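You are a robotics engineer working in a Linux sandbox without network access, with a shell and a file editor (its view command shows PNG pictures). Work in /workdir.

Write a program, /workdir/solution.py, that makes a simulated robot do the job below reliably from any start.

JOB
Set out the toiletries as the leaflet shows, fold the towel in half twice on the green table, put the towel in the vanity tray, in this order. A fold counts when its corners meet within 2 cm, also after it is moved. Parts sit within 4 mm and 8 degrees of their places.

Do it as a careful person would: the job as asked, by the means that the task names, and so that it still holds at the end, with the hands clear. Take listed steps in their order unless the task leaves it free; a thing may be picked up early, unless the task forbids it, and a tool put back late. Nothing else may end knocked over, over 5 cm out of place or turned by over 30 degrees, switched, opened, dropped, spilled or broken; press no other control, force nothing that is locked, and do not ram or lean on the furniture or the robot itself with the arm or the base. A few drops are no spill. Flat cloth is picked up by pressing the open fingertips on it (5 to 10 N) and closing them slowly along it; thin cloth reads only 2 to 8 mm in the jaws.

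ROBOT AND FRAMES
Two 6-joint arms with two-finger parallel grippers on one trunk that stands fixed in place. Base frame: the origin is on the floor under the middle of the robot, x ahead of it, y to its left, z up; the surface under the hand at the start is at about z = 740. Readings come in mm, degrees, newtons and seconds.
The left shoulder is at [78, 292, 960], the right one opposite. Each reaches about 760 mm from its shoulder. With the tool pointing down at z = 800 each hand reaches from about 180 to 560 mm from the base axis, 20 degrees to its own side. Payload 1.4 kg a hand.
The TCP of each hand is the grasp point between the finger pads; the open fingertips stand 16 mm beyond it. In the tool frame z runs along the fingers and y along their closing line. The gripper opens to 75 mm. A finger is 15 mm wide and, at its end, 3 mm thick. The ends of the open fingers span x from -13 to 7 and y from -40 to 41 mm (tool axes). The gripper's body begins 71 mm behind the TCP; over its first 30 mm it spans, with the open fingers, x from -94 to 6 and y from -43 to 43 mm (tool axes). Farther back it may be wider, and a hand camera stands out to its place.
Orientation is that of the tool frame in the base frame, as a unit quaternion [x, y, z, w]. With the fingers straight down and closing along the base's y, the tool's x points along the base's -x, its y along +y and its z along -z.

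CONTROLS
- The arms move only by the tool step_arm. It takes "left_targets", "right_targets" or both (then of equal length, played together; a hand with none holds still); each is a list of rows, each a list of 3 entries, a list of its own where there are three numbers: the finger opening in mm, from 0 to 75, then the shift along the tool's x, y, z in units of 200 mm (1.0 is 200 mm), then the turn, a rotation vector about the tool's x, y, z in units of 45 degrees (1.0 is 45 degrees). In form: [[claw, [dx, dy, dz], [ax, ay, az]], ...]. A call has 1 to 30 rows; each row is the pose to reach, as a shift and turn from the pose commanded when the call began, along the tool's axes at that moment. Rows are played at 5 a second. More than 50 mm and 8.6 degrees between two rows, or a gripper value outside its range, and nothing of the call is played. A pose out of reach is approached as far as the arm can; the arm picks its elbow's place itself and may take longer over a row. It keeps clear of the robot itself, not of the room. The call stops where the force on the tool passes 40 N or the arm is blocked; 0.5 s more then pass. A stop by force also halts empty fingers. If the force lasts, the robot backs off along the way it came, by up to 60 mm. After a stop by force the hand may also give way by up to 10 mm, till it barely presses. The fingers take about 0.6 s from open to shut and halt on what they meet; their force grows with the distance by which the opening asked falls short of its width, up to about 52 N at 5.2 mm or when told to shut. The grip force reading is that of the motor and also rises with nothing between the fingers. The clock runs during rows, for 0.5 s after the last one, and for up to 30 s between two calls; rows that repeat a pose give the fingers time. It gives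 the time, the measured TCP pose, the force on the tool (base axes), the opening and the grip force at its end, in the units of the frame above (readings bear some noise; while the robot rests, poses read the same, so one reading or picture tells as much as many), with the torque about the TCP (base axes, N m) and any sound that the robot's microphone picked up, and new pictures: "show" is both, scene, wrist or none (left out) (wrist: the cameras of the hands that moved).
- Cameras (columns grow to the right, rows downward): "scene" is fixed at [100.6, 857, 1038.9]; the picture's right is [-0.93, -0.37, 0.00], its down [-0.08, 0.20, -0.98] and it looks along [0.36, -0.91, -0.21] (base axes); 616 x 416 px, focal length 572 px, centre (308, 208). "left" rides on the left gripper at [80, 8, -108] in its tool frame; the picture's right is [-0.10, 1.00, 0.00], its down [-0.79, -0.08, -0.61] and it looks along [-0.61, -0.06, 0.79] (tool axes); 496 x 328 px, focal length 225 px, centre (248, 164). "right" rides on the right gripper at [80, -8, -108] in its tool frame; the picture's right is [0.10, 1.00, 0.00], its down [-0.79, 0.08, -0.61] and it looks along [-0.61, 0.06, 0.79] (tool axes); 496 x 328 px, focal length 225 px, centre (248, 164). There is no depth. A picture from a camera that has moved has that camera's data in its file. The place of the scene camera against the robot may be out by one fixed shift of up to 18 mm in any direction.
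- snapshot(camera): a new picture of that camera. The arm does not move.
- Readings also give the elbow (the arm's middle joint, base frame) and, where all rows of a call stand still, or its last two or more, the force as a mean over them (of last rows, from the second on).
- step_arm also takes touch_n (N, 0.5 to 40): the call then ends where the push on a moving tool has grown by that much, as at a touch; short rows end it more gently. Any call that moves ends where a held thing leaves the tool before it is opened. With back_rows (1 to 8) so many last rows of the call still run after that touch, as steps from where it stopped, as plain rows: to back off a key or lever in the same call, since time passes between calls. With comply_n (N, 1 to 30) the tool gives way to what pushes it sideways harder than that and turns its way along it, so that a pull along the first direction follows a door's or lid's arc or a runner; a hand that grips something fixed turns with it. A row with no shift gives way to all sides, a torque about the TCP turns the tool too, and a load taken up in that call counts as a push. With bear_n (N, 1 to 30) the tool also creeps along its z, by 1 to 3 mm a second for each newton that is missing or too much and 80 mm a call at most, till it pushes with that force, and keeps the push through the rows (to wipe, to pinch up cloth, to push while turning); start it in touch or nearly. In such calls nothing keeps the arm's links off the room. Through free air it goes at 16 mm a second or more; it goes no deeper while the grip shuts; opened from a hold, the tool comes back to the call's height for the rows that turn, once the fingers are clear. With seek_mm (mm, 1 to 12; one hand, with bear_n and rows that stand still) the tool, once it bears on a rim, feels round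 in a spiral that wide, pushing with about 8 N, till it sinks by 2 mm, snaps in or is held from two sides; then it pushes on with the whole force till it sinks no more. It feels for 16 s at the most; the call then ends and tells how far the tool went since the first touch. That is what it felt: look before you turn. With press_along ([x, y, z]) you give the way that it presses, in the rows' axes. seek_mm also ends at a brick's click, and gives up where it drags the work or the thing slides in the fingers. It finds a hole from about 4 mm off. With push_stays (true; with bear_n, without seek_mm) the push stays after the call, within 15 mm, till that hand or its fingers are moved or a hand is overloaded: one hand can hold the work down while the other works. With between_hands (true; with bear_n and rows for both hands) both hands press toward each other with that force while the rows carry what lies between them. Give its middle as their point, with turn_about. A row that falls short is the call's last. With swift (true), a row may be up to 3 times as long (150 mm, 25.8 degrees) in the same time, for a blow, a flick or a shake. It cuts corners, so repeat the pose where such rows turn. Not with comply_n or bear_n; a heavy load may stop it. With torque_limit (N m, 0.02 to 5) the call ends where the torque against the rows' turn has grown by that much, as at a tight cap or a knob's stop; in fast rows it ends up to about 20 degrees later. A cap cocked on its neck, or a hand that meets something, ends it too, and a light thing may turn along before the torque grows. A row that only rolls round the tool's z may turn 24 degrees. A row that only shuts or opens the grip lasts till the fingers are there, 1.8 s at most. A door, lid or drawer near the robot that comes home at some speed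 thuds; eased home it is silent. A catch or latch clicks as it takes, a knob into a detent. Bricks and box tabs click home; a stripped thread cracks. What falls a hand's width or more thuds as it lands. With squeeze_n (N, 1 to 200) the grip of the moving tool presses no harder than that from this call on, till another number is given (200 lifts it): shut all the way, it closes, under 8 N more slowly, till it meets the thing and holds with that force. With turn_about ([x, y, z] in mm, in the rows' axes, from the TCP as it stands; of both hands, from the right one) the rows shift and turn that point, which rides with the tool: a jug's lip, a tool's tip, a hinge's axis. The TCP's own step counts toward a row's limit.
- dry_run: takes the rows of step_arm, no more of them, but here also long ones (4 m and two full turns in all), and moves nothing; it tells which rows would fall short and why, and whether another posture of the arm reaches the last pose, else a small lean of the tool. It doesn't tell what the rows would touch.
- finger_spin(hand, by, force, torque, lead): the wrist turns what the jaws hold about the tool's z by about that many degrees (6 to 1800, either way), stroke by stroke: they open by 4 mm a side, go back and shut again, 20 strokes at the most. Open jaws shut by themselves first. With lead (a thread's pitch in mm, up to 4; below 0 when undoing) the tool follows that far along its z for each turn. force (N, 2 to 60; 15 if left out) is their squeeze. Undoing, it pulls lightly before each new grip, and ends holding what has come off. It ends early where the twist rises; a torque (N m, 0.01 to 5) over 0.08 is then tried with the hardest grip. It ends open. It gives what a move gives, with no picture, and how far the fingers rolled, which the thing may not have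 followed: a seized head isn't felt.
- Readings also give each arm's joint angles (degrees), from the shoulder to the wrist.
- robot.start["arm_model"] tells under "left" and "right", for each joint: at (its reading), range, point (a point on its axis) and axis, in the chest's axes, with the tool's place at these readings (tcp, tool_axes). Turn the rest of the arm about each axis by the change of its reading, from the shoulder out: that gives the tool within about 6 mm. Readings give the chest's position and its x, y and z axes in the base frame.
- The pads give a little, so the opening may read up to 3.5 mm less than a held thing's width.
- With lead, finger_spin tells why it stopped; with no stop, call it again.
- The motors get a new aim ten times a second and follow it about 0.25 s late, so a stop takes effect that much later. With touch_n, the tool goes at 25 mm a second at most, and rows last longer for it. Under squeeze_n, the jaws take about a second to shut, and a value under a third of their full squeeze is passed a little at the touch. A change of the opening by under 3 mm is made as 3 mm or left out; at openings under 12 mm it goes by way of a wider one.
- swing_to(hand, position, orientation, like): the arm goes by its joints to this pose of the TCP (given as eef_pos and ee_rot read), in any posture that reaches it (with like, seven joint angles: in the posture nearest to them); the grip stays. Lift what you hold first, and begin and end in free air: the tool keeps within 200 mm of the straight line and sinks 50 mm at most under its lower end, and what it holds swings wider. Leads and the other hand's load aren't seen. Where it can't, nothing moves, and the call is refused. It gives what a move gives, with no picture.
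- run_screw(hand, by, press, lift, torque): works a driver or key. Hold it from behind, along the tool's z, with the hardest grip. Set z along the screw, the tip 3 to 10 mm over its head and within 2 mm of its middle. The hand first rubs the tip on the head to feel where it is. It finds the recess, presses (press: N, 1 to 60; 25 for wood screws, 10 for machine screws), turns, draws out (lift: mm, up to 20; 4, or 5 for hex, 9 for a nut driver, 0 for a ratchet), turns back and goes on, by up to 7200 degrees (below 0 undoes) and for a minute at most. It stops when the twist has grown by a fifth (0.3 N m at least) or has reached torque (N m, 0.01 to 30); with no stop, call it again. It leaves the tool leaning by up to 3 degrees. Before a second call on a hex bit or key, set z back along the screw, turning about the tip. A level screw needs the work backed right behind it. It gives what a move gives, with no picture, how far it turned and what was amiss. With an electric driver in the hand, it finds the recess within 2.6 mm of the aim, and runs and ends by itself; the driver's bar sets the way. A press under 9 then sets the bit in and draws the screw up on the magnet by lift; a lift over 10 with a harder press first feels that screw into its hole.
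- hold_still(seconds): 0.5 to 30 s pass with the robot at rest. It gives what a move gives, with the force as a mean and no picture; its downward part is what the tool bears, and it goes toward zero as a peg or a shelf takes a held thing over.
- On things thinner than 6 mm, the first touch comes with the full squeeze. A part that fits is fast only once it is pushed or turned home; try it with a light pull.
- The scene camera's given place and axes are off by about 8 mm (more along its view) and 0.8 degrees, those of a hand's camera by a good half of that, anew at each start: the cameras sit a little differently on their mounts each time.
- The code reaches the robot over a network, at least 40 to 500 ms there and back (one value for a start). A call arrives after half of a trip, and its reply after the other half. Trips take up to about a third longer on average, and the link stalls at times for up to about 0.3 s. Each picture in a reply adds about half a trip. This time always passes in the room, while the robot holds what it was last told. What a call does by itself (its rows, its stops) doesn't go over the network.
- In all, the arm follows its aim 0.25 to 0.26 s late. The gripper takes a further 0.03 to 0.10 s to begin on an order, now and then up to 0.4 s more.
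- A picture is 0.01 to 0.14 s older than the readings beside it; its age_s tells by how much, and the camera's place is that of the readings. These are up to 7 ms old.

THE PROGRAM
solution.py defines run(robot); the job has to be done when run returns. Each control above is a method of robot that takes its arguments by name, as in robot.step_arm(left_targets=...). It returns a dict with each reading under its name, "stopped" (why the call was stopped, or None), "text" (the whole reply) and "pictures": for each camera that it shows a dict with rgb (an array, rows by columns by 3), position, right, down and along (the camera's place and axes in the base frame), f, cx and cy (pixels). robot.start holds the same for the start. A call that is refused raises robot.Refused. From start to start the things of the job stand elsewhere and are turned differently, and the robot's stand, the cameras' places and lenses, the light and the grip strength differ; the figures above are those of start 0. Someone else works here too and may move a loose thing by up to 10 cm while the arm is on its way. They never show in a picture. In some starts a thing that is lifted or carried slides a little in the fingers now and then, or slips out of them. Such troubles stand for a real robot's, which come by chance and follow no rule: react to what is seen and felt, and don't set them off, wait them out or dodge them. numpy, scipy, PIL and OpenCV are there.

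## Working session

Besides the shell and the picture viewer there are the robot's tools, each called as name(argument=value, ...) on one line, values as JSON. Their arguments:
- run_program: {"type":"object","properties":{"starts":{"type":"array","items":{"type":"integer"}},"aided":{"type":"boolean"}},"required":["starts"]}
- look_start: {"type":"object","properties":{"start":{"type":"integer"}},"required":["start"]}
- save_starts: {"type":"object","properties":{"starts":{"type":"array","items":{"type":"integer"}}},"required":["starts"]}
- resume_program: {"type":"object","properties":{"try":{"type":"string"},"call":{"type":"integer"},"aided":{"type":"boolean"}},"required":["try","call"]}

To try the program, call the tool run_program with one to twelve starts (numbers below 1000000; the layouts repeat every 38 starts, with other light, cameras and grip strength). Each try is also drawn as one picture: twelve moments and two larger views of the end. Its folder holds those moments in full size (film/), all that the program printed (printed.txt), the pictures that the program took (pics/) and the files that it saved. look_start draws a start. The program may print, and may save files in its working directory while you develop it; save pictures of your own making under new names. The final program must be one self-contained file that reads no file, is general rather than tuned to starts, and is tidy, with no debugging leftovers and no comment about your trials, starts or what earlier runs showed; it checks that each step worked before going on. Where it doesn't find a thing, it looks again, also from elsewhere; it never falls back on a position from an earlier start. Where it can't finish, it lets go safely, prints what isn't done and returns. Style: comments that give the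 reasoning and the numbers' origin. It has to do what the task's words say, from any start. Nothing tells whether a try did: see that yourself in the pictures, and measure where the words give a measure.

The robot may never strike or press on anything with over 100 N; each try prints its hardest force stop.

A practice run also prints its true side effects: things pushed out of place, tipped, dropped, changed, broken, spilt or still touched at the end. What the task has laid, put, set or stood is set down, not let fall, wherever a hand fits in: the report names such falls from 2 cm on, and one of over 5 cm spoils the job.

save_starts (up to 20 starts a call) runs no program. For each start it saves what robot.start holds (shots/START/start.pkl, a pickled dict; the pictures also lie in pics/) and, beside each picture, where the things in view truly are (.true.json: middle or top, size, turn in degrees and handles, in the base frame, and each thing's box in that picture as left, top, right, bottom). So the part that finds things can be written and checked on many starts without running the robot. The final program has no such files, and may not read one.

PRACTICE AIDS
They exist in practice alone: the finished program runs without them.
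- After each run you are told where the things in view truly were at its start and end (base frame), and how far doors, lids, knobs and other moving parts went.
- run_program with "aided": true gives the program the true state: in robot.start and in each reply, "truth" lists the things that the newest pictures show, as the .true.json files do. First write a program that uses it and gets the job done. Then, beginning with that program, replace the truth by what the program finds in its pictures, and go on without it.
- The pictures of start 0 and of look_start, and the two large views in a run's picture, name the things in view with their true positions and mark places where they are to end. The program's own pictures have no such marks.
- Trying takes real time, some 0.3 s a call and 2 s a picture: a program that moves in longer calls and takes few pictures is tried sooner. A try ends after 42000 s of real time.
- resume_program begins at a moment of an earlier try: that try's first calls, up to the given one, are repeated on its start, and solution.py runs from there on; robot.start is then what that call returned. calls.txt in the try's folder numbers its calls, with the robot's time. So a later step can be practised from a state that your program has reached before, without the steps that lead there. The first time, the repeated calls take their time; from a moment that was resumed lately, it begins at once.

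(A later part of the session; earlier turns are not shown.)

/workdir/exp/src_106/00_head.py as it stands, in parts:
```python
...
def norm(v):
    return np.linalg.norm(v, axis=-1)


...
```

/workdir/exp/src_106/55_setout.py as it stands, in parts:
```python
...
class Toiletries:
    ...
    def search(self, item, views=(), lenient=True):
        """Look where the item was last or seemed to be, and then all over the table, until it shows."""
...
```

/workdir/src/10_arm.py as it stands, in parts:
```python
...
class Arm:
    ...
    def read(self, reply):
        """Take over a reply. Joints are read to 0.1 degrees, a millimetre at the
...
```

run_program(starts=[1266,1277,1278,1279,1280,1281,1282,1283,1284,1285,1286,1288], aided=true)

```text
start 1266: the program ran to its end; ended at 870 s after 564 calls; force stops 0; side effects: none; picture: runs/112_start1266/film.png
truly, at the start (base frame, mm): lotion bottle middle [290.0, 30.0, 779.0], turned -125.0 degrees; mouthwash bottle middle [487.0, 19.0, 779.0], turned 154.0 degrees; bath gel bottle middle [298.0, -378.0, 779.0], turned -109.0 degrees; dental kit middle [380.0, -458.0, 785.0], turned -127.0 degrees; wrapped soap middle [368.0, -540.0, 750.0], turned -67.0 degrees; towel middle [415.0, 198.0, 761.0], its own corners [[430.0, 236.0, 743.0], [464.0, 119.0, 744.0], [377.0, 79.0, 743.0], [354.0, 315.0, 743.0]], 31% lying open; green table top [580.0, 20.0, 740.0], turned -90.0 degrees; vanity tray top [470.0, -241.0, 746.0], turned -90.0 degrees; vanity tray middle [470.0, -275.0, 752.0], turned -90.0 degrees
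truly, at the end (base frame, mm): lotion bottle middle [581.0, -377.0, 787.0], turned 159.0 degrees; mouthwash bottle middle [529.0, -377.0, 787.0], turned 108.0 degrees; bath gel bottle middle [479.0, -378.0, 787.0], turned -87.0 degrees; dental kit middle [431.0, -379.0, 793.0], turned -90.0 degrees; wrapped soap middle [370.0, -379.0, 768.0], turned -65.0 degrees; towel middle [435.0, -244.0, 759.0], its own corners [[374.0, -147.0, 749.0], [379.0, -150.0, 771.0], [385.0, -137.0, 768.0], [379.0, -145.0, 755.0]], 26% lying open; green table top [580.0, 20.0, 740.0], turned -90.0 degrees; vanity tray top [470.0, -241.0, 746.0], turned -90.0 degrees; vanity tray middle [470.0, -275.0, 752.0], turned -90.0 degrees

start 1277: the program ran to its end; ended at 868 s after 466 calls; force stops 0; side effects: none; picture: runs/112_start1277/film.png
truly, at the start (base frame, mm): lotion bottle middle [308.0, 37.0, 779.0], turned 128.0 degrees; mouthwash bottle middle [266.0, -391.0, 779.0], turned 173.0 degrees; bath gel bottle middle [288.0, -279.0, 779.0], turned 34.0 degrees; dental kit middle [292.0, -184.0, 785.0], turned 89.0 degrees; wrapped soap middle [342.0, -373.0, 750.0], turned -21.0 degrees; towel middle [373.0, 190.0, 763.0], its own corners [[360.0, 222.0, 743.0], [464.0, 166.0, 744.0], [421.0, 100.0, 769.0], [254.0, 226.0, 743.0]], 28% lying open; green table top [580.0, 120.0, 740.0], turned -90.0 degrees; vanity tray top [470.0, -141.0, 746.0], turned -90.0 degrees; vanity tray middle [470.0, -175.0, 752.0], turned -90.0 degrees
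truly, at the end (base frame, mm): lotion bottle middle [580.0, -278.0, 787.0], turned 74.0 degrees; mouthwash bottle middle [529.0, -279.0, 787.0], turned -127.0 degrees; bath gel bottle middle [480.0, -279.0, 787.0], turned 24.0 degrees; dental kit middle [430.0, -279.0, 793.0], turned 90.0 degrees; wrapped soap middle [371.0, -279.0, 768.0], turned 8.0 degrees; towel middle [433.0, -143.0, 759.0], its own corners [[369.0, -53.0, 749.0], [366.0, -52.0, 772.0], [372.0, -43.0, 766.0], [371.0, -49.0, 756.0]], 27% lying open; green table top [580.0, 120.0, 740.0], turned -90.0 degrees; vanity tray top [470.0, -141.0, 746.0], turned -90.0 degrees; vanity tray middle [470.0, -175.0, 752.0], turned -90.0 degrees

start 1278: the program ran to its end; ended at 777 s after 511 calls; force stops 0; side effects: none; picture: runs/112_start1278/film.png
truly, at the start (base frame, mm): lotion bottle middle [374.0, 115.0, 779.0], turned -24.0 degrees; mouthwash bottle middle [302.0, 210.0, 779.0], turned 65.0 degrees; bath gel bottle middle [290.0, -28.0, 779.0], turned -127.0 degrees; dental kit middle [269.0, -82.0, 785.0], turned 88.0 degrees; wrapped soap middle [295.0, -299.0, 750.0], turned -167.0 degrees; towel middle [425.0, 376.0, 762.0], its own corners [[419.0, 413.0, 743.0], [514.0, 333.0, 744.0], [456.0, 277.0, 770.0], [318.0, 435.0, 743.0]], 29% lying open; green table top [580.0, 220.0, 740.0], turned -90.0 degrees; vanity tray top [470.0, -41.0, 746.0], turned -90.0 degrees; vanity tray middle [470.0, -75.0, 752.0], turned -90.0 degrees
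truly, at the end (base frame, mm): lotion bottle middle [581.0, -178.0, 787.0], turned -64.0 degrees; mouthwash bottle middle [531.0, -178.0, 787.0], turned 9.0 degrees; bath gel bottle middle [481.0, -178.0, 787.0], turned -153.0 degrees; dental kit middle [429.0, -179.0, 793.0], turned 90.0 degrees; wrapped soap middle [370.0, -179.0, 768.0], turned -117.0 degrees; towel middle [432.0, -38.0, 759.0], its own corners [[368.0, 56.0, 753.0], [369.0, 53.0, 777.0], [370.0, 61.0, 773.0], [370.0, 56.0, 764.0]], 26% lying open; green table top [580.0, 220.0, 740.0], turned -90.0 degrees; vanity tray top [470.0, -41.0, 746.0], turned -90.0 degrees; vanity tray middle [470.0, -75.0, 752.0], turned -90.0 degrees

start 1279: the program ran to its end; ended at 2353 s after 1340 calls; force stops 0; side effects: none; picture: runs/112_start1279/film.png
truly, at the start (base frame, mm): lotion bottle middle [414.0, 38.0, 779.0], turned 131.0 degrees; mouthwash bottle middle [493.0, -456.0, 779.0], turned -11.0 degrees; bath gel bottle middle [328.0, -167.0, 779.0], turned -65.0 degrees; dental kit middle [344.0, -353.0, 785.0], turned -90.0 degrees; wrapped soap middle [348.0, -498.0, 750.0], turned 59.0 degrees; towel middle [490.0, 155.0, 762.0], its own corners [[499.0, 188.0, 743.0], [491.0, 34.0, 743.0], [488.0, 47.0, 752.0], [420.0, 258.0, 743.0]], 31% lying open; green table top [630.0, 20.0, 740.0], turned -90.0 degrees; vanity tray top [520.0, -241.0, 746.0], turned -90.0 degrees; vanity tray middle [520.0, -275.0, 752.0], turned -90.0 degrees
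truly, at the end (base frame, mm): lotion bottle middle [629.0, -378.0, 787.0], turned 78.0 degrees; mouthwash bottle middle [581.0, -378.0, 787.0], turned -6.0 degrees; bath gel bottle middle [531.0, -379.0, 787.0], turned -97.0 degrees; dental kit middle [481.0, -379.0, 793.0], turned -90.0 degrees; wrapped soap middle [420.0, -379.0, 768.0], turned 100.0 degrees; towel middle [474.0, -242.0, 759.0], its own corners [[404.0, -157.0, 767.0], [408.0, -155.0, 749.0], [407.0, -154.0, 754.0], [401.0, -145.0, 766.0]], 27% lying open; vanity tray top [520.0, -241.0, 746.0], turned -90.0 degrees; vanity tray middle [520.0, -275.0, 752.0], turned -90.0 degrees

start 1280: the program ran to its end; ended at 1509 s after 751 calls; force stops 0; side effects: none; picture: runs/112_start1280/film.png
truly, at the start (base frame, mm): lotion bottle middle [380.0, -43.0, 779.0], turned -157.0 degrees; mouthwash bottle middle [368.0, -458.0, 779.0], turned -52.0 degrees; bath gel bottle middle [427.0, 29.0, 779.0], turned 111.0 degrees; dental kit middle [266.0, -412.0, 785.0], turned 105.0 degrees; towel middle [427.0, 111.0, 764.0], its own corners [[442.0, 132.0, 743.0], [488.0, 38.0, 743.0], [413.0, -4.0, 799.0], [351.0, 206.0, 743.0]], 29% lying open; green table top [580.0, 20.0, 740.0], turned -90.0 degrees; vanity tray top [470.0, -241.0, 746.0], turned -90.0 degrees; vanity tray middle [470.0, -275.0, 752.0], turned -90.0 degrees; leaflet middle [765.0, -173.0, 873.0], turned -84.0 degrees
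truly, at the end (base frame, mm): lotion bottle middle [580.0, -379.0, 787.0], turned 151.0 degrees; mouthwash bottle middle [529.0, -378.0, 787.0], turned -27.0 degrees; bath gel bottle middle [481.0, -378.0, 787.0], turned 53.0 degrees; dental kit middle [429.0, -379.0, 793.0], turned 91.0 degrees; wrapped soap middle [369.0, -378.0, 768.0], turned -65.0 degrees; towel middle [439.0, -246.0, 759.0], its own corners [[376.0, -150.0, 753.0], [383.0, -152.0, 769.0], [390.0, -139.0, 768.0], [376.0, -148.0, 759.0]], 26% lying open; green table top [580.0, 20.0, 740.0], turned -90.0 degrees; vanity tray top [470.0, -241.0, 746.0], turned -90.0 degrees; vanity tray middle [470.0, -275.0, 752.0], turned -90.0 degrees

start 1281: the program ran to its end; ended at 917 s after 542 calls; force stops 0; side effects: none; picture: runs/112_start1281/film.png
truly, at the start (base frame, mm): lotion bottle middle [306.0, 49.0, 779.0], turned 71.0 degrees; mouthwash bottle middle [393.0, 148.0, 779.0], turned -16.0 degrees; bath gel bottle middle [375.0, 214.0, 779.0], turned 80.0 degrees; dental kit middle [314.0, -73.0, 785.0], turned -21.0 degrees; wrapped soap middle [325.0, -300.0, 750.0], turned -52.0 degrees; towel middle [502.0, 281.0, 761.0], its own corners [[509.0, 315.0, 743.0], [551.0, 198.0, 744.0], [473.0, 180.0, 775.0], [433.0, 384.0, 743.0]], 30% lying open; green table top [630.0, 170.0, 740.0], turned -90.0 degrees; vanity tray top [520.0, -91.0, 746.0], turned -90.0 degrees; vanity tray middle [520.0, -125.0, 752.0], turned -90.0 degrees
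truly, at the end (base frame, mm): lotion bottle middle [629.0, -229.0, 787.0], turned 6.0 degrees; mouthwash bottle middle [581.0, -228.0, 787.0], turned -52.0 degrees; bath gel bottle middle [531.0, -227.0, 787.0], turned 35.0 degrees; dental kit middle [480.0, -229.0, 793.0], turned -90.0 degrees; wrapped soap middle [419.0, -228.0, 768.0], turned -89.0 degrees; towel middle [479.0, -94.0, 759.0], its own corners [[408.0, -5.0, 749.0], [406.0, -8.0, 767.0], [408.0, -2.0, 761.0], [409.0, -5.0, 755.0]], 26% lying open; green table top [630.0, 170.0, 740.0], turned -90.0 degrees; vanity tray top [520.0, -91.0, 746.0], turned -90.0 degrees; vanity tray middle [520.0, -125.0, 752.0], turned -90.0 degrees

start 1282: the program ran to its end; ended at 997 s after 589 calls; force stops 0; side effects: none; picture: runs/112_start1282/film.png
truly, at the start (base frame, mm): lotion bottle middle [278.0, -42.0, 779.0], turned 67.0 degrees; mouthwash bottle middle [453.0, 66.0, 779.0], turned -37.0 degrees; bath gel bottle middle [244.0, 29.0, 779.0], turned -114.0 degrees; dental kit middle [283.0, -209.0, 785.0], turned -164.0 degrees; wrapped soap middle [369.0, -370.0, 750.0], turned -49.0 degrees; towel middle [380.0, 237.0, 763.0], its own corners [[365.0, 267.0, 743.0], [469.0, 214.0, 744.0], [427.0, 146.0, 771.0], [261.0, 271.0, 743.0]], 28% lying open; green table top [580.0, 120.0, 740.0], turned -90.0 degrees; vanity tray top [470.0, -141.0, 746.0], turned -90.0 degrees; vanity tray middle [470.0, -175.0, 752.0], turned -90.0 degrees
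truly, at the end (base frame, mm): lotion bottle middle [580.0, -278.0, 787.0], turned -6.0 degrees; mouthwash bottle middle [530.0, -279.0, 787.0], turned -75.0 degrees; bath gel bottle middle [481.0, -279.0, 787.0], turned -146.0 degrees; dental kit middle [429.0, -279.0, 793.0], turned 90.0 degrees; wrapped soap middle [369.0, -278.0, 768.0], turned -36.0 degrees; towel middle [434.0, -148.0, 760.0], its own corners [[372.0, -53.0, 749.0], [367.0, -60.0, 768.0], [373.0, -49.0, 761.0], [370.0, -53.0, 755.0]], 26% lying open; green table top [580.0, 120.0, 740.0], turned -90.0 degrees; vanity tray top [470.0, -141.0, 746.0], turned -90.0 degrees; vanity tray middle [470.0, -175.0, 752.0], turned -90.0 degrees

start 1283: the program ran to its end; ended at 879 s after 554 calls; force stops 0; side effects: none; picture: runs/112_start1283/film.png
truly, at the start (base frame, mm): lotion bottle middle [370.0, 47.0, 779.0], turned 150.0 degrees; mouthwash bottle middle [390.0, -257.0, 779.0], turned 131.0 degrees; bath gel bottle middle [385.0, -203.0, 779.0], turned 78.0 degrees; dental kit middle [461.0, -386.0, 785.0], turned -49.0 degrees; wrapped soap middle [557.0, -380.0, 750.0], turned -123.0 degrees; towel middle [537.0, 222.0, 762.0], its own corners [[537.0, 257.0, 743.0], [613.0, 154.0, 743.0], [539.0, 118.0, 769.0], [440.0, 296.0, 743.0]], 29% lying open; green table top [680.0, 120.0, 740.0], turned -90.0 degrees; vanity tray top [570.0, -141.0, 746.0], turned -90.0 degrees
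truly, at the end (base frame, mm): lotion bottle middle [680.0, -279.0, 787.0], turned 102.0 degrees; mouthwash bottle middle [630.0, -278.0, 787.0], turned 79.0 degrees; bath gel bottle middle [579.0, -278.0, 787.0], turned 60.0 degrees; dental kit middle [529.0, -279.0, 793.0], turned -91.0 degrees; wrapped soap middle [469.0, -279.0, 768.0], turned -110.0 degrees; towel middle [522.0, -146.0, 759.0], its own corners [[454.0, -60.0, 749.0], [452.0, -56.0, 770.0], [456.0, -45.0, 761.0], [451.0, -59.0, 755.0]], 26% lying open; green table top [680.0, 120.0, 740.0], turned -90.0 degrees; vanity tray top [570.0, -141.0, 746.0], turned -90.0 degrees; vanity tray middle [570.0, -175.0, 752.0], turned -90.0 degrees

start 1284: the program ran to its end; ended at 930 s after 548 calls; force stops 0; side effects: none; picture: runs/112_start1284/film.png
truly, at the start (base frame, mm): lotion bottle middle [351.0, -329.0, 779.0], turned -90.0 degrees; mouthwash bottle middle [340.0, -242.0, 779.0], turned -90.0 degrees; bath gel bottle middle [340.0, -62.0, 779.0], turned -22.0 degrees; dental kit middle [351.0, -494.0, 785.0], turned -139.0 degrees; wrapped soap middle [293.0, -316.0, 750.0], turned 176.0 degrees; towel middle [494.0, 85.0, 762.0], its own corners [[490.0, 121.0, 743.0], [570.0, 25.0, 744.0], [504.0, -18.0, 777.0], [389.0, 159.0, 743.0]], 28% lying open; green table top [630.0, 20.0, 740.0], turned -90.0 degrees; vanity tray top [520.0, -241.0, 746.0], turned -90.0 degrees; vanity tray middle [520.0, -275.0, 752.0], turned -90.0 degrees
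truly, at the end (base frame, mm): lotion bottle middle [631.0, -378.0, 787.0], turned -71.0 degrees; mouthwash bottle middle [581.0, -377.0, 787.0], turned -141.0 degrees; bath gel bottle middle [530.0, -379.0, 787.0], turned -55.0 degrees; dental kit middle [479.0, -379.0, 793.0], turned -90.0 degrees; wrapped soap middle [419.0, -378.0, 768.0], turned -123.0 degrees; towel middle [486.0, -243.0, 759.0], its own corners [[425.0, -146.0, 751.0], [425.0, -152.0, 772.0], [430.0, -139.0, 768.0], [424.0, -146.0, 757.0]], 26% lying open; green table top [630.0, 20.0, 740.0], turned -90.0 degrees; vanity tray top [520.0, -241.0, 746.0], turned -90.0 degrees; vanity tray middle [520.0, -275.0, 752.0], turned -90.0 degrees

start 1285: the program ran to its end; ended at 2635 s after 1474 calls; force stops 0; side effects: none; picture: runs/112_start1285/film.png
truly, at the start (base frame, mm): lotion bottle middle [517.0, 27.0, 779.0], turned -21.0 degrees; mouthwash bottle middle [542.0, -401.0, 779.0], turned 62.0 degrees; bath gel bottle middle [430.0, 26.0, 779.0], turned -117.0 degrees; dental kit middle [383.0, -159.0, 785.0], turned 17.0 degrees; wrapped soap middle [356.0, -293.0, 750.0], turned 91.0 degrees; towel middle [517.0, 338.0, 760.0], its own corners [[536.0, 377.0, 743.0], [560.0, 254.0, 744.0], [473.0, 218.0, 743.0], [468.0, 454.0, 743.0]], 32% lying open; green table top [680.0, 120.0, 740.0], turned -90.0 degrees; vanity tray top [570.0, -141.0, 746.0], turned -90.0 degrees; vanity tray middle [570.0, -175.0, 752.0], turned -90.0 degrees
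truly, at the end (base frame, mm): lotion bottle middle [679.0, -278.0, 787.0], turned -62.0 degrees; mouthwash bottle middle [629.0, -278.0, 787.0], turned 67.0 degrees; bath gel bottle middle [581.0, -277.0, 787.0], turned -165.0 degrees; dental kit middle [529.0, -278.0, 793.0], turned -89.0 degrees; wrapped soap middle [469.0, -279.0, 768.0], turned 85.0 degrees; towel middle [528.0, -147.0, 759.0], its own corners [[462.0, -58.0, 749.0], [464.0, -55.0, 767.0], [465.0, -44.0, 763.0], [458.0, -58.0, 755.0]], 25% lying open; green table top [680.0, 120.0, 740.0], turned -90.0 degrees; vanity tray top [570.0, -141.0, 746.0], turned -90.0 degrees; vanity tray middle [570.0, -175.0, 752.0], turned -90.0 degrees

start 1286: the program ran to its end; ended at 1009 s after 531 calls; force stops 0; side effects: none; picture: runs/112_start1286/film.png
truly, at the start (base frame, mm): lotion bottle middle [415.0, 105.0, 779.0], turned -99.0 degrees; mouthwash bottle middle [497.0, 106.0, 779.0], turned 103.0 degrees; bath gel bottle middle [378.0, -181.0, 779.0], turned -125.0 degrees; dental kit middle [395.0, -283.0, 785.0], turned -49.0 degrees; wrapped soap middle [396.0, -374.0, 750.0], turned -94.0 degrees; towel middle [540.0, 283.0, 760.0], its own corners [[560.0, 322.0, 743.0], [590.0, 206.0, 744.0], [498.0, 155.0, 743.0], [482.0, 408.0, 743.0]], 34% lying open; green table top [680.0, 120.0, 740.0], turned -90.0 degrees; vanity tray top [570.0, -141.0, 746.0], turned -90.0 degrees; vanity tray middle [570.0, -175.0, 752.0], turned -90.0 degrees
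truly, at the end (base frame, mm): lotion bottle middle [680.0, -278.0, 787.0], turned -148.0 degrees; mouthwash bottle middle [630.0, -278.0, 787.0], turned 56.0 degrees; bath gel bottle middle [581.0, -278.0, 787.0], turned -151.0 degrees; dental kit middle [529.0, -279.0, 793.0], turned -90.0 degrees; wrapped soap middle [469.0, -278.0, 768.0], turned -72.0 degrees; towel middle [527.0, -145.0, 759.0], its own corners [[456.0, -56.0, 749.0], [457.0, -60.0, 772.0], [462.0, -48.0, 760.0], [456.0, -55.0, 756.0]], 26% lying open; green table top [680.0, 120.0, 740.0], turned -90.0 degrees; vanity tray top [570.0, -141.0, 746.0], turned -90.0 degrees; vanity tray middle [570.0, -175.0, 752.0], turned -90.0 degrees

start 1288: the program ran to its end; ended at 3210 s after 1696 calls; force stops 1, the hardest at 44 N; side effects: none; picture: runs/112_start1288/film.png
truly, at the start (base frame, mm): lotion bottle middle [498.0, 31.0, 779.0], turned -170.0 degrees; mouthwash bottle middle [346.0, 171.0, 779.0], turned -61.0 degrees; bath gel bottle middle [416.0, 131.0, 779.0], turned 146.0 degrees; dental kit middle [448.0, 84.0, 785.0], turned 20.0 degrees; wrapped soap middle [630.0, -22.0, 750.0], turned -7.0 degrees; towel middle [227.0, 544.0, 760.0], its own corners [[207.0, 569.0, 743.0], [317.0, 527.0, 743.0], [287.0, 434.0, 745.0], [108.0, 564.0, 743.0]], 31% lying open; green table top [431.0, 530.0, 740.0], turned -45.0 degrees; vanity tray top [538.0, 268.0, 746.0], turned -45.0 degrees; leaflet middle [693.0, 540.0, 873.0], turned -50.0 degrees; vanity tray middle [562.0, 244.0, 752.0], turned -45.0 degrees
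truly, at the end (base frame, mm): lotion bottle middle [713.0, 248.0, 787.0], turned 154.0 degrees; mouthwash bottle middle [678.0, 213.0, 787.0], turned -20.0 degrees; bath gel bottle middle [642.0, 179.0, 787.0], turned -177.0 degrees; dental kit middle [607.0, 143.0, 793.0], turned 135.0 degrees; wrapped soap middle [565.0, 99.0, 768.0], turned 48.0 degrees; towel middle [510.0, 241.0, 760.0], its own corners [[400.0, 244.0, 773.0], [395.0, 256.0, 749.0], [398.0, 253.0, 755.0], [396.0, 254.0, 767.0]], 26% lying open; green table top [431.0, 530.0, 740.0], turned -45.0 degrees; vanity tray top [538.0, 268.0, 746.0], turned -45.0 degrees
```

```bash
cd /workdir; cp -r src exp/src_112; cat > ov3.sh <<'E'
for d in runs/$1_start*; do echo -n "== ${d#*start}: "; grep -E "FAILED|SPREAD|FOLD1|FOLD2|STOWED|DONE|TROUBLE|REFUSED|STOPPED.*(force|blocked)|leant|unreached|SHIFTED|\]   gap|spread:|plucked|taken|UPPER|packet corner|top layer|real" $d/notes.txt | sed -E 's/SPREAD.*/SPREAD/; s/(FOLD1|FOLD2|SHIFTED [-0-9.]+) .* D/\1/; s/(STAGED|STOWED) .* D/\1/; s/(plucked|taken) .*/\1/; s/; the commanded.*//; s/stopped in row [0-9]+//; s/the towel.s //; s/^\[[0-9]+\] +(gap|packet|top|real|DONE|STOW|FOLD|SHIF)/\1/; s/ +/ /g' | tr '\n' '|' | cut -c1-1800; cat $d/printed.txt; done
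E
bash ov3.sh 112
```

```text
== 1266: [401] SPREAD|FOLD1 [4, 12]|gap 13.16 8.96|FOLD2 [19]|packet corner 14.04 5.19 10.63|STOWED 14|top layer 14.50|DONE|real 858.86 cpu 30.54|
== 1277: [309] SPREAD|FOLD1 [4, 10]|gap 11.87 10.50|FOLD2 [13]|packet corner 7.00 10.72 2.91|STOWED 10|top layer 9.50|DONE|real 865.13 cpu 26.81|
== 1278: [354] SPREAD|FOLD1 [3, 15]|gap 15.99 9.37|FOLD2 [10]|packet corner 9.00 3.92 3.55|STOWED 8|top layer 7.00|DONE|real 797.15 cpu 29.61|
== 1279: [348] SPREAD|[368] FAILED 0 (left hand): the held thing left the tool|[551] plucked|[552] spread: the towel is not in the fingers|[654] plucked|[841] SPREAD|FOLD1 [16, 2]|gap 11.99 7.00|SHIFTED 3.5 [15, 2]|gap 11.67 6.00|SHIFTED 4.2 [17, 1]|gap 15.36 5.50|SHIFTED 2.6 [8, 1]|gap 9.54 4.00|SHIFTED 6.2 [8, 4]|gap 10.29 3.00|SHIFTED 6.4 [12, 4]|gap 12.65 5.00|SHIFTED 4.2 [9, 4]|gap 10.17 5.00|[1089] FAILED 1 corners do not meet|[1100] UPPER|FOLD1 [14, 4]|gap 11.98 7.00|SHIFTED 3.5 [18, 4]|gap 11.38 6.00|SHIFTED 4.3 [19, 4]|gap 14.75 8.00|FOLD2 [17]|packet corner 16.82 6.50 7.38|STOWED 16|top layer 21.00|top layer 13.50|DONE|real 2434.01 cpu 64.71|
== 1280: [435] taken|[516] taken|[538] SPREAD|[553] FAILED 0 the towel is not in the fingers|[588] SPREAD|FOLD1 [2, 13]|gap 13.37 12.43|FOLD2 [20]|packet corner 16.90 0.75 6.42|STOWED 17|top layer 12.50|DONE|real 1500.68 cpu 105.98|
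== 1281: [349] spread: the towel is not in the fingers|[383] SPREAD|FOLD1 [1, 17]|gap 14.37 10.00|FOLD2 [9]|packet corner 11.49 1.95 1.60|STOWED 6|top layer 6.50|DONE|real 906.79 cpu 31.35|
== 1282: [400] SPREAD|FOLD1 [3, 11]|gap 10.98 4.47|SHIFTED 5.3 [3, 15]|gap 13.62 8.97|FOLD2 [13]|packet corner 13.50 0.58 0.04|STOWED 12|top layer 14.00|DONE|real 973.69 cpu 32.71|
== 1283: [319] SPREAD|FOLD1 [5, 9]|gap 10.27 4.99|SHIFTED 5.4 [4, 10]|gap 10.89 5.00|SHIFTED 5.1 [4, 10]|gap 10.22 8.97|FOLD2 [18]|packet corner 13.02 1.53 6.08|STOWED 14|top layer 15.00|top layer 11.50|DONE|real 939.39 cpu 51.04|
== 1284: [362] taken|[384] SPREAD|FOLD1 [3, 15]|gap 13.78 11.00|FOLD2 [15]|packet corner 13.50 3.07 0.61|STOWED 13|top layer 13.00|DONE|real 990.97 cpu 44.11|
== 1285: [381] taken|[385] spread: (right hand): the held thing left the tool|[501] spread: the towel is not in the fingers|[601] plucked|[602] spread: the towel is not in the fingers|[691] plucked|[824] plucked|[833] FAILED 0 the towel could not be spread out|[1038] plucked|[1287] SPREAD|FOLD1 [3, 4]|gap 10.75 8.00|FOLD2 [18]|packet corner 18.49 8.74 5.20|STOWED 17|top layer 20.00|top layer 16.50|top layer 11.50|DONE|real 2738.98 cpu 71.69|
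== 1286: [203] TROUBLE the soap is not between the fingers|[372] SPREAD|FOLD1 [4, 13]|gap 13.57 8.93|FOLD2 [14]|packet corner 11.09 0.31 3.49|STOWED 12|top layer 14.00|DONE|real 960.11 cpu 30.68|
== 1288: [411] SPREAD|[428] STOPPED (left hand): the force on the tool passed its limit at 44 N (the readings are from after the stop)|[430] FAILED 0 (left hand): the force on the tool passed its limit at 44 N (the readings are from after the stop)|[697] SPREAD|FOLD1 [5, 11]|gap 11.13 20.00|SHIFTED -2.6 [4, 7]|gap 21.47 12.50|SHIFTED -4.0 [10, 15]|[804] FAILED 1 the first fold is askew|[813] UPPER|[841] UPPER|[869] UPPER|[905] plucked|[1154] plucked|[1518] FAILED 0 the towel could not be spread out|[1548] SPREAD|FOLD1 [19, 4]|gap 15.31 11.47|FOLD2 [8]|packet corner 11.02 1.06 6.12|STOWED 12|top layer 13.00|DONE|real 2919.35 cpu 96.24|
```

```bash
cd /workdir && for s in 1279 1283 1288; do echo == $s; grep -E "FOLD1|SHIFTED|\]   gap|\] strip" runs/112_start$s/notes.txt | grep -v strip | cut -c1-130; done; awk -F'[][]' '$2>=405 && $2<=432' runs/112_start1288/notes.txt | cut -c1-200;  awk -F'[][]' '$2>=885 && $2<=935' runs/112_start1279/notes.txt | grep -v "corner \|inset"| cut -c1-200
```

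```text
== 1279
[869] FOLD1 [[5,-200,4],[4,197,3],[5,199,11],[-3,-186,10]]   D [16, 2]
[888]   gap 11.99 7.00
[906] SHIFTED 3.5 [[6,-201,5],[4,197,3],[5,199,10],[1,-187,7]]   D [15, 2]
[923]   gap 11.67 6.00
[939] SHIFTED 4.2 [[7,-203,5],[4,196,3],[4,195,10],[8,-186,9]]   D [17, 1]
[963]   gap 15.36 5.50
[979] SHIFTED 2.6 [[5,-203,4],[3,195,3],[3,194,10],[3,-195,9]]   D [8, 1]
[993]   gap 9.54 4.00
[1009] SHIFTED 6.2 [[3,-204,6],[2,192,3],[2,188,10],[2,-196,13]]   D [8, 4]
[1023]   gap 10.29 3.00
[1039] SHIFTED 6.4 [[5,-206,5],[2,192,3],[2,188,10],[2,-194,9]]   D [12, 4]
[1056]   gap 12.65 5.00
[1072] SHIFTED 4.2 [[4,-206,6],[2,192,3],[2,188,10],[2,-197,10]]   D [9, 4]
[1089]   gap 10.17 5.00
[1135] FOLD1 [[-3,-197,4],[6,196,3],[6,200,10],[-11,-185,3]]   D [14, 4]
[1154]   gap 11.98 7.00
[1170] SHIFTED 3.5 [[1,-199,6],[6,196,3],[6,200,10],[-12,-186,8]]   D [18, 4]
[1187]   gap 11.38 6.00
[1203] SHIFTED 4.3 [[-3,-200,6],[6,196,3],[6,200,10],[-14,-185,8]]   D [19, 4]
[1220]   gap 14.75 8.00
== 1283
[347] FOLD1 [[6,193,3],[-1,-198,3],[-4,-189,11],[3,197,15]]   D [5, 9]
[366]   gap 10.27 4.99
[382] SHIFTED 5.4 [[5,193,4],[2,-201,3],[-1,-191,13],[3,196,15]]   D [4, 10]
[399]   gap 10.89 5.00
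[415] SHIFTED 5.1 [[5,193,4],[2,-201,3],[0,-191,12],[3,196,15]]   D [4, 10]
[429]   gap 10.22 8.97
== 1288
[725] FOLD1 [[5,188,7],[10,-207,4],[6,-197,9],[2,192,15]]   D [5, 11]
[744]   gap 11.13 20.00
[760] SHIFTED -2.6 [[1,184,6],[15,-206,9],[20,-201,31],[-3,182,15]]   D [4, 7]
[777]   gap 21.47 12.50
[793] SHIFTED -4.0 [[-1,177,5],[17,-210,10],[32,-212,32],[-7,169,15]]   D [10, 15]
[1576] FOLD1 [[-6,-206,3],[-3,190,3],[-1,187,9],[-8,-187,9]]   D [19, 4]
[1595]   gap 15.31 11.47
[411] shot 4 cover 1.07 [[160. 723. 743.] [452. 458. 743.] [267. 253. 743.] [-24. 521. 743.]] 1.00
[411] misses [[7.65 4.21] [1.45 3.82]] plain [403.6 404.8] 1 tired 0
[411] stroke [ 0.19 11.95 15.19  0.53  0.    0.   20.  ] lack 1.41
[411] SPREAD [[-27.2 524.1 745.5] [266.3 259.8 745.5]]
[421]   corner left [-31.6 526.6 742.8] 4.20 [0.78 0.9 ]
[421]   corner right [265.6 254.2 742.8] 90.40 [0.88 1.  ]
[421]   tucks [0. 0.]
[421] hover [[51,253,3],[233,-96,3],[-11,-225,3],[-192,126,3]]   D []
[424]   pinch left [-0.06 -4.37  5.53] gap 3.40 [-1.9 -2.8  9. ] pitch -5 felt 2.53
[424]   pinch right [-1.19 -0.82  2.74] gap 2.90 [-3.5 -4.8  5.6] pitch 40 felt 4.61
[426] pinched [[51,253,3],[232,-99,3],[4,-221,11],[-172,129,16]] tips [[-166,120,9],[-3,-196,6]] D []
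[426]   run-up 20
[427]   led left [-10.2  -22.65  -2.1 ] [ 0 -5  0] gap 2.60
[427]   led right [-14.06  15.44 -15.77] [ 0 40 24] gap 2.70
[428]    >> step_arm stops so far: 1, the hardest at 44 N stopped in row 9 (left hand): the force on the tool passed its limit at 44 N (the readings are from after the stop); the commanded pose is now
[428] STOPPED stopped in row 9 (left hand): the force on the tool passed its limit at 44 N (the readings are from after the stop); the commanded pose is now the measured one
[429]    >> swing_to stops so far: 1, the hardest at 44 N
[430]    >> swing_to stops so far: 1, the hardest at 44 N
[430] FAILED 0 stopped in row 9 (left hand): the force on the tool passed its limit at 44 N (the readings are from after the stop); the commanded pose is now the measured one
[431]    >> step_arm stops so far: 1, the hardest at 44 N
[432]    >> step_arm stops so far: 1, the hardest at 44 N
[432]   led left [ 1.42 -2.12 -0.24] [ 0 -5  0] gap 2.20
[432]   led right [ 4.17  0.41 -0.11] [ 0 40  0] gap 2.60
[888]   gap 11.99 7.00
[894] hover [[5,-200,4],[4,197,3],[5,199,11],[-3,-186,10]]   D [16, 2]
[897]    >> step_arm stopped in row 16 (right hand): the held thing left the tool; the commanded pose is now the measured one
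[897] STOPPED stopped in row 16 (right hand): the held thing left the tool; the commanded pose is now the measured one
[899]   pinch right [-1.72 -0.26  2.68] gap 3.00 [-4.5 -4.   5.9] pitch 10 felt 2.82
[900] pinched [[8,-200,4],[4,197,3],[5,199,11],[16,-181,5]] tips [[17,-168,10]] D [21, 2]
[901]   led right [-0.92 -0.64 -3.35] [ 0 10  8] gap 3.00
[902]   led right [ 0.64 -1.97  0.05] [ 0 10  0] gap 3.00
[903] down [[7,-201,8],[4,197,3],[5,199,10],[18,-181,15]] tips [[17,-166,21]] D [23, 2]
[906] SHIFTED 3.5 [[6,-201,5],[4,197,3],[5,199,10],[1,-187,7]]   D [15, 2]
[917] shot 3 cover 0.52 [[327.  54. 745.] [324. 452. 743.] [325. 454. 750.] [322.  68. 747.]] 0.52
[917]   widths [141.8 143.6]
[917] strip [[6,-201,5],[4,197,3],[5,199,10],[1,-187,7]]   D [15, 2]
[923]   gap 11.67 6.00
[929] hover [[6,-201,5],[4,197,3],[5,199,10],[1,-187,7]]   D [15, 2]
[932]   pinch right [-2.57 -1.96  2.86] gap 2.80 [-2.8  0.   6. ] pitch 5 felt 2.91
[933] pinched [[11,-203,3],[4,196,3],[4,195,10],[17,-186,5]] tips [[18,-173,10]] D [18, 1]
[934]   led right [-3.42 -1.17 -4.14] [0 5 8] gap 2.80
[935]   led right [-0.21 -1.02 -1.48] [0 5 8] gap 2.80
```

```bash
cd /workdir && cat > an35.py <<'E'
import sys,re,glob,numpy as np
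np.set_printoptions(linewidth=200,suppress=True,precision=2)
P=np.array([163.,425]); rows=[]
for d in sorted(glob.glob('runs/*_start*')):
    if int(d[5:8])<64: continue
    try: T=open(d+'/notes.txt').read()
    except OSError: continue
    for m in re.finditer(r'\[(\d+)\] SPREAD \[\[(.*?)\] +\[(.*?)\]\]',T):
        a,b=(np.array(m[i].split(),float)[:2] for i in (2,3)); pts=np.linspace(a,b,40)
        dist=np.linalg.norm(np.maximum(pts-P,0),axis=1).min(); u=(a-b)/np.linalg.norm(a-b); n=np.array([u[1],-u[0]])
        if dist<70: print(d[5:],m[1],a,b,'dist %.0f signed %.0f'%(dist,(a-P)@n), re.findall(r'led left (\[.*?\])',T[m.end():])[:1])
    if int(d[5:8])<96 or '] site' not in T: continue
    yaw=np.radians(float(re.search(r'\] site \[.*?\] (-?\d+)',T)[1]))
    for m in re.finditer(r'widths \[(.*?)\]\n.*strip (\[\[.*?\]\]).*\n.*\n.*\n.*\n.*inset 2 \[(.*?)\]\n.*gap ([\d.]+) ([\d.]+)',T):
        w=np.array(m[1].split(),float); Q=np.array(eval(m[2]),float); v=np.array(m[3].split(),float)
        r=Q[np.argsort(Q[:,1])[:2]]; r=r[1]-r[0]
        rows.append((r[0],r[1],w[1]-143.5,w[0]-143.5,v[0]*np.cos(yaw)+v[1]*np.sin(yaw),float(m[4]),float(m[5])))
R=np.array(rows); R=R[R[:,1]>3]; print(len(R),R.mean(0),R.std(0))
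for y,cols in ((0,[2]),(0,[2,3]),(0,[2,4]),(1,[5]),(1,[6]),(1,[5,6])):
    X=np.c_[np.ones(len(R)),R[:,cols]]; b=np.linalg.lstsq(X,R[:,y],rcond=None)[0]; print(y,cols,b,(R[:,y]-X@b).std())
print(R[np.abs(R[:,0])>6])
E
python3 an35.py; awk -F'[][]' '$2>=744 && $2<=795' runs/112_start1288/notes.txt | grep -v "inset"| cut -c1-150
```

```text
067_start1007 883 [ 75.8 596.3] [264.3 249.1] dist 5 signed 5 ['[-2.81 -4.61 -2.5 ]']
068_start1007 554 [113.7 619.9] [255.3 251.1] dist 24 signed 24 ['[-1.58 -2.24 -0.92]']
069_start1022 779 [ -3.4 545.6] [260.9 252. ] dist 0 signed -43 ['[-11.58 -20.58  -4.47]']
069_start1045 398 [-12.2 516.3] [274.3 244.4] dist 0 signed -54 ['[-13.41 -21.    -4.09]']
069_start1045 1232 [124.7 611.9] [266.3 243.2] dist 32 signed 31 ['[-1.85 -3.47 -0.43]']
069_start1060 363 [ -3.1 509.7] [283.4 237.8] dist 0 signed -53 ['[-13.57 -23.97  -7.34]']
074_start1081 374 [229.5 496.3] [239.8 101.5] dist 68 signed 68 ['[-2.85 -3.36  0.16]']
074_start1081 612 [200.7 539.4] [262.5 149.2] dist 55 signed 55 ['[-1.27 -1.92 -1.25]']
074_start1083 574 [ 23.4 581.2] [238.5 249.9] dist 0 signed -32 []
074_start1083 604 [ 23.5 582.8] [238.7 251.5] dist 0 signed -31 []
074_start1083 633 [ 23.6 582.9] [238.7 251.7] dist 0 signed -31 []
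074_start1083 662 [ 23.3 581.3] [238.5 250. ] dist 0 signed -32 []
074_start1083 692 [ 23.2 581.6] [238.3 250.3] dist 0 signed -32 []
075_start1083 531 [ 93.  600.3] [244.2 235.4] dist 4 signed 2 ['[-3.05 -2.16  0.34]']
075_start1083 631 [123.5 646.6] [245.5 270.9] dist 31 signed 31 ['[-3.05 -2.16  0.34]']
075_start1083 692 [ 86.2 556.4] [283.7 214.3] dist 0 signed -1 ['[-3.05 -2.16  0.34]']
075_start1098 443 [ 52.7 613.1] [267.8 281.8] dist 11 signed 10 ['[-1.27 -3.89  0.25]']
076_start1060 386 [ 22.4 541.3] [294.3 254.7] dist 0 signed -22 ['[-1.25 -2.97  0.35]']
076_start1083 669 [ 68.6 590.1] [248.  238.1] dist 0 signed -9 ['[-1.91 -1.83 -1.3 ]']
077_start1121 553 [ 50.6 539.1] [307.1 238.8] dist 0 signed -11 ['[-2.13 -2.63  0.66]']
085_start1212 708 [ 41.5 582.1] [247.8 245.3] dist 0 signed -22 ['[-0.82 -0.77 -0.12]']
085_start1212 1192 [ 42.8 580.7] [249.2 243.9] dist 0 signed -21 ['[-0.57 -1.43 -0.57]']
085_start1212 1459 [ 49.8 588.9] [247.3 246.8] dist 0 signed -16 ['[-2.02 -2.62 -2.04]']
085_start1235 419 [ 98.2 583.6] [295.7 241.5] dist 23 signed 23 ['[-3.31 -4.17 -2.35]']
096_start1212 389 [ 44.8 549.2] [277.  229.6] dist 0 signed -23 ['[-1.73 -2.65 -0.85]']
096_start1235 337 [  8.  535.9] [272.3 242.4] dist 0 signed -41 ['[-13.15 -20.33  -5.21]']
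096_start1250 766 [ 65.1 588.1] [244.4 236.1] dist 0 signed -13 ['[-1.89 -3.57 -1.56]']
096_start1273 1018 [ 98.5 590.6] [259.2 229.8] dist 10 signed 8 ['[ 0.82 -2.84 -0.12]']
097_start1288 359 [ 35.4 553.3] [291.9 253. ] dist 0 signed -14 ['[-1.73 -2.26  0.79]']
097_start1288 1558 [ 46.  587.9] [252.4 251.1] dist 0 signed -15 ['[-0.25 -3.17  0.62]']
101_start1288 529 [ 22.1 551.5] [278.6 251.1] dist 0 signed -25 ['[-0.84 -0.35 -0.27]']
103_start1288 374 [ 20.1 558.3] [260.6 244.9] dist 0 signed -32 ['[-15.09 -25.89  -6.65]']
106_start1311 437 [ 68.7 545.2] [292.4 219.7] dist 0 signed -10 ['[-2.4  -2.97 -1.52]']
112_start1288 411 [-27.2 524.1] [266.3 259.8] dist 0 signed -54 ['[-10.2  -22.65  -2.1 ]']
112_start1288 697 [ 47.1 586.4] [253.5 249.6] dist 0 signed -14 ['[-2.13 -6.46 -0.96]']
112_start1288 1548 [ 79.7 636.9] [259.  284.9] dist 22 signed 22 ['[-0.99 -0.85 -3.11]']
75 [-2.73 12.27 -0.1  -0.64  3.12 13.68  9.07] [2.89 3.92 2.5  2.14 2.98 4.17 4.32]
0 [2] [-2.79 -0.54] 2.550618790238668
0 [2, 3] [-2.53 -0.68  0.42] 2.415261900534327
0 [2, 4] [-3.96 -0.36  0.38] 2.32468007875614
1 [5] [4.57 0.56] 3.1372413053249724
1 [6] [6.66 0.62] 2.865897154288456
1 [5, 6] [4.18 0.29 0.46] 2.6931482772803634
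[[ -8.    11.    -1.3   -0.1    3.66  12.41   5.91]
 [ -8.    14.     3.9    1.6    0.13  14.89  14.  ]
 [ -7.    12.     5.7    3.9   -0.    13.08  10.  ]
 [ -7.    20.     2.9   -2.8    0.79  17.76  12.98]
 [ -8.    14.     0.9   -1.8    0.18  11.99   7.  ]
 [ -8.    12.     5.4   -1.1    0.18  11.98   7.  ]
 [-13.    13.     4.5   -0.2    0.16  11.38   6.  ]
 [-11.    15.     5.4   -1.3    0.21  14.75   8.  ]]
[744]   corner left [278.8 272.9 742.8] 68.30 [0.74 1.  ]
[744]   gap 11.13 20.00
[745]    >> step_arm stops so far: 1, the hardest at 44 N
[746]    >> step_arm stops so far: 1, the hardest at 44 N
[747]    >> step_arm stops so far: 1, the hardest at 44 N
[748]    >> step_arm stops so far: 1, the hardest at 44 N
[749]    >> hold_still stops so far: 1, the hardest at 44 N
[750]   corner right [277.6 276.7 742.8] 68.30 [0.76 0.86]
[750] hover [[5,188,7],[10,-207,4],[6,-197,9],[2,192,15]]   D [5, 11]
[751]    >> step_arm stops so far: 1, the hardest at 44 N
[752]    >> step_arm stops so far: 1, the hardest at 44 N
[753]    >> step_arm stops so far: 1, the hardest at 44 N
[753]   pinch right [-0.03 -2.58  3.29] gap 3.50 [-3.6 -6.6  6.1] pitch 50 felt 5.67
[754] pinched [[5,188,7],[20,-201,4],[30,-195,20],[2,191,15]] tips [[29,-168,10]] D [4, 11]
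[755]    >> step_arm stops so far: 1, the hardest at 44 N
[755]   led right [-2.33 -2.33 -7.47] [ 0 50 24] gap 3.50
[756]    >> step_arm stops so far: 1, the hardest at 44 N
[756]   led right [1.89 0.41 2.73] [ 0 50 16] gap 3.50
[757] down [[1,184,6],[15,-205,11],[37,-196,32],[-3,182,15]] tips [[29,-170,24]] D [4, 24]
[758]    >> step_arm stops so far: 1, the hardest at 44 N
[759]    >> step_arm stops so far: 1, the hardest at 44 N
[760] SHIFTED -2.6 [[1,184,6],[15,-206,9],[20,-201,31],[-3,182,15]]   D [4, 7]
[761]    >> step_arm stops so far: 1, the hardest at 44 N
[762]    >> step_arm stops so far: 1, the hardest at 44 N
[763]    >> step_arm stops so far: 1, the hardest at 44 N
[764]    >> hold_still stops so far: 1, the hardest at 44 N
[766]    >> step_arm stops so far: 1, the hardest at 44 N
[767]    >> hold_still stops so far: 1, the hardest at 44 N
[769]    >> step_arm stops so far: 1, the hardest at 44 N
[770]    >> hold_still stops so far: 1, the hardest at 44 N
[771] shot 3 cover 0.53 [[138. 641. 746.] [284. 280. 749.] [287. 286. 771.] [135. 638. 755.]] 0.51
[771]   widths [143.  142.2]
[771] strip [[1,184,6],[15,-206,9],[20,-201,31],[-3,182,15]]   D [4, 7]
[772]    >> step_arm stops so far: 1, the hardest at 44 N
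[773]    >> hold_still stops so far: 1, the hardest at 44 N
[774]   corner left [135.4 646.8 742.8] -25.20 [0.8 1. ]
[775]    >> step_arm stops so far: 1, the hardest at 44 N
[776]    >> hold_still stops so far: 1, the hardest at 44 N
[777]   corner left [285.7 277.1 742.8] 67.20 [0.74 1.  ]
[777]   gap 21.47 12.50
[778]    >> step_arm stops so far: 1, the hardest at 44 N
[779]    >> step_arm stops so far: 1, the hardest at 44 N
[780]    >> step_arm stops so far: 1, the hardest at 44 N
[781]    >> step_arm stops so far: 1, the hardest at 44 N
[782]    >> hold_still stops so far: 1, the hardest at 44 N
[783]   corner right [283.8 281.5 742.8] 67.20 [0.89 1.  ]
[783] hover [[1,184,6],[15,-206,9],[20,-201,31],[-3,182,15]]   D [4, 7]
[784]    >> step_arm stops so far: 1, the hardest at 44 N
[785]    >> step_arm stops so far: 1, the hardest at 44 N
[786]    >> step_arm stops so far: 1, the hardest at 44 N
[786]   pinch right [ 0.76 -2.95  2.92] gap 4.00 [-4.2 -5.7  6.5] pitch 50 felt 6.14
[787] pinched [[1,184,6],[24,-205,11],[41,-202,22],[-3,182,15]] tips [[37,-172,10]] D [4, 17]
[788]    >> step_arm stops so far: 1, the hardest at 44 N
[788]   led right [-3.42 -3.92 -9.49] [ 0 50 24] gap 3.80
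[789]    >> step_arm stops so far: 1, the hardest at 44 N
[789]   led right [ 1.63 -0.53  2.43] [ 0 50 16] gap 4.00
[790] down [[-1,177,5],[16,-207,10],[48,-203,35],[-7,169,15]] tips [[36,-177,23]] D [10, 33]
[791]    >> step_arm stops so far: 1, the hardest at 44 N
[792]    >> step_arm stops so far: 1, the hardest at 44 N
[793] SHIFTED -4.0 [[-1,177,5],[17,-210,10],[32,-212,32],[-7,169,15]]   D [10, 15]
[794]    >> step_arm stops so far: 1, the hardest at 44 N
[795]    >> step_arm stops so far: 1, the hardest at 44 N
```

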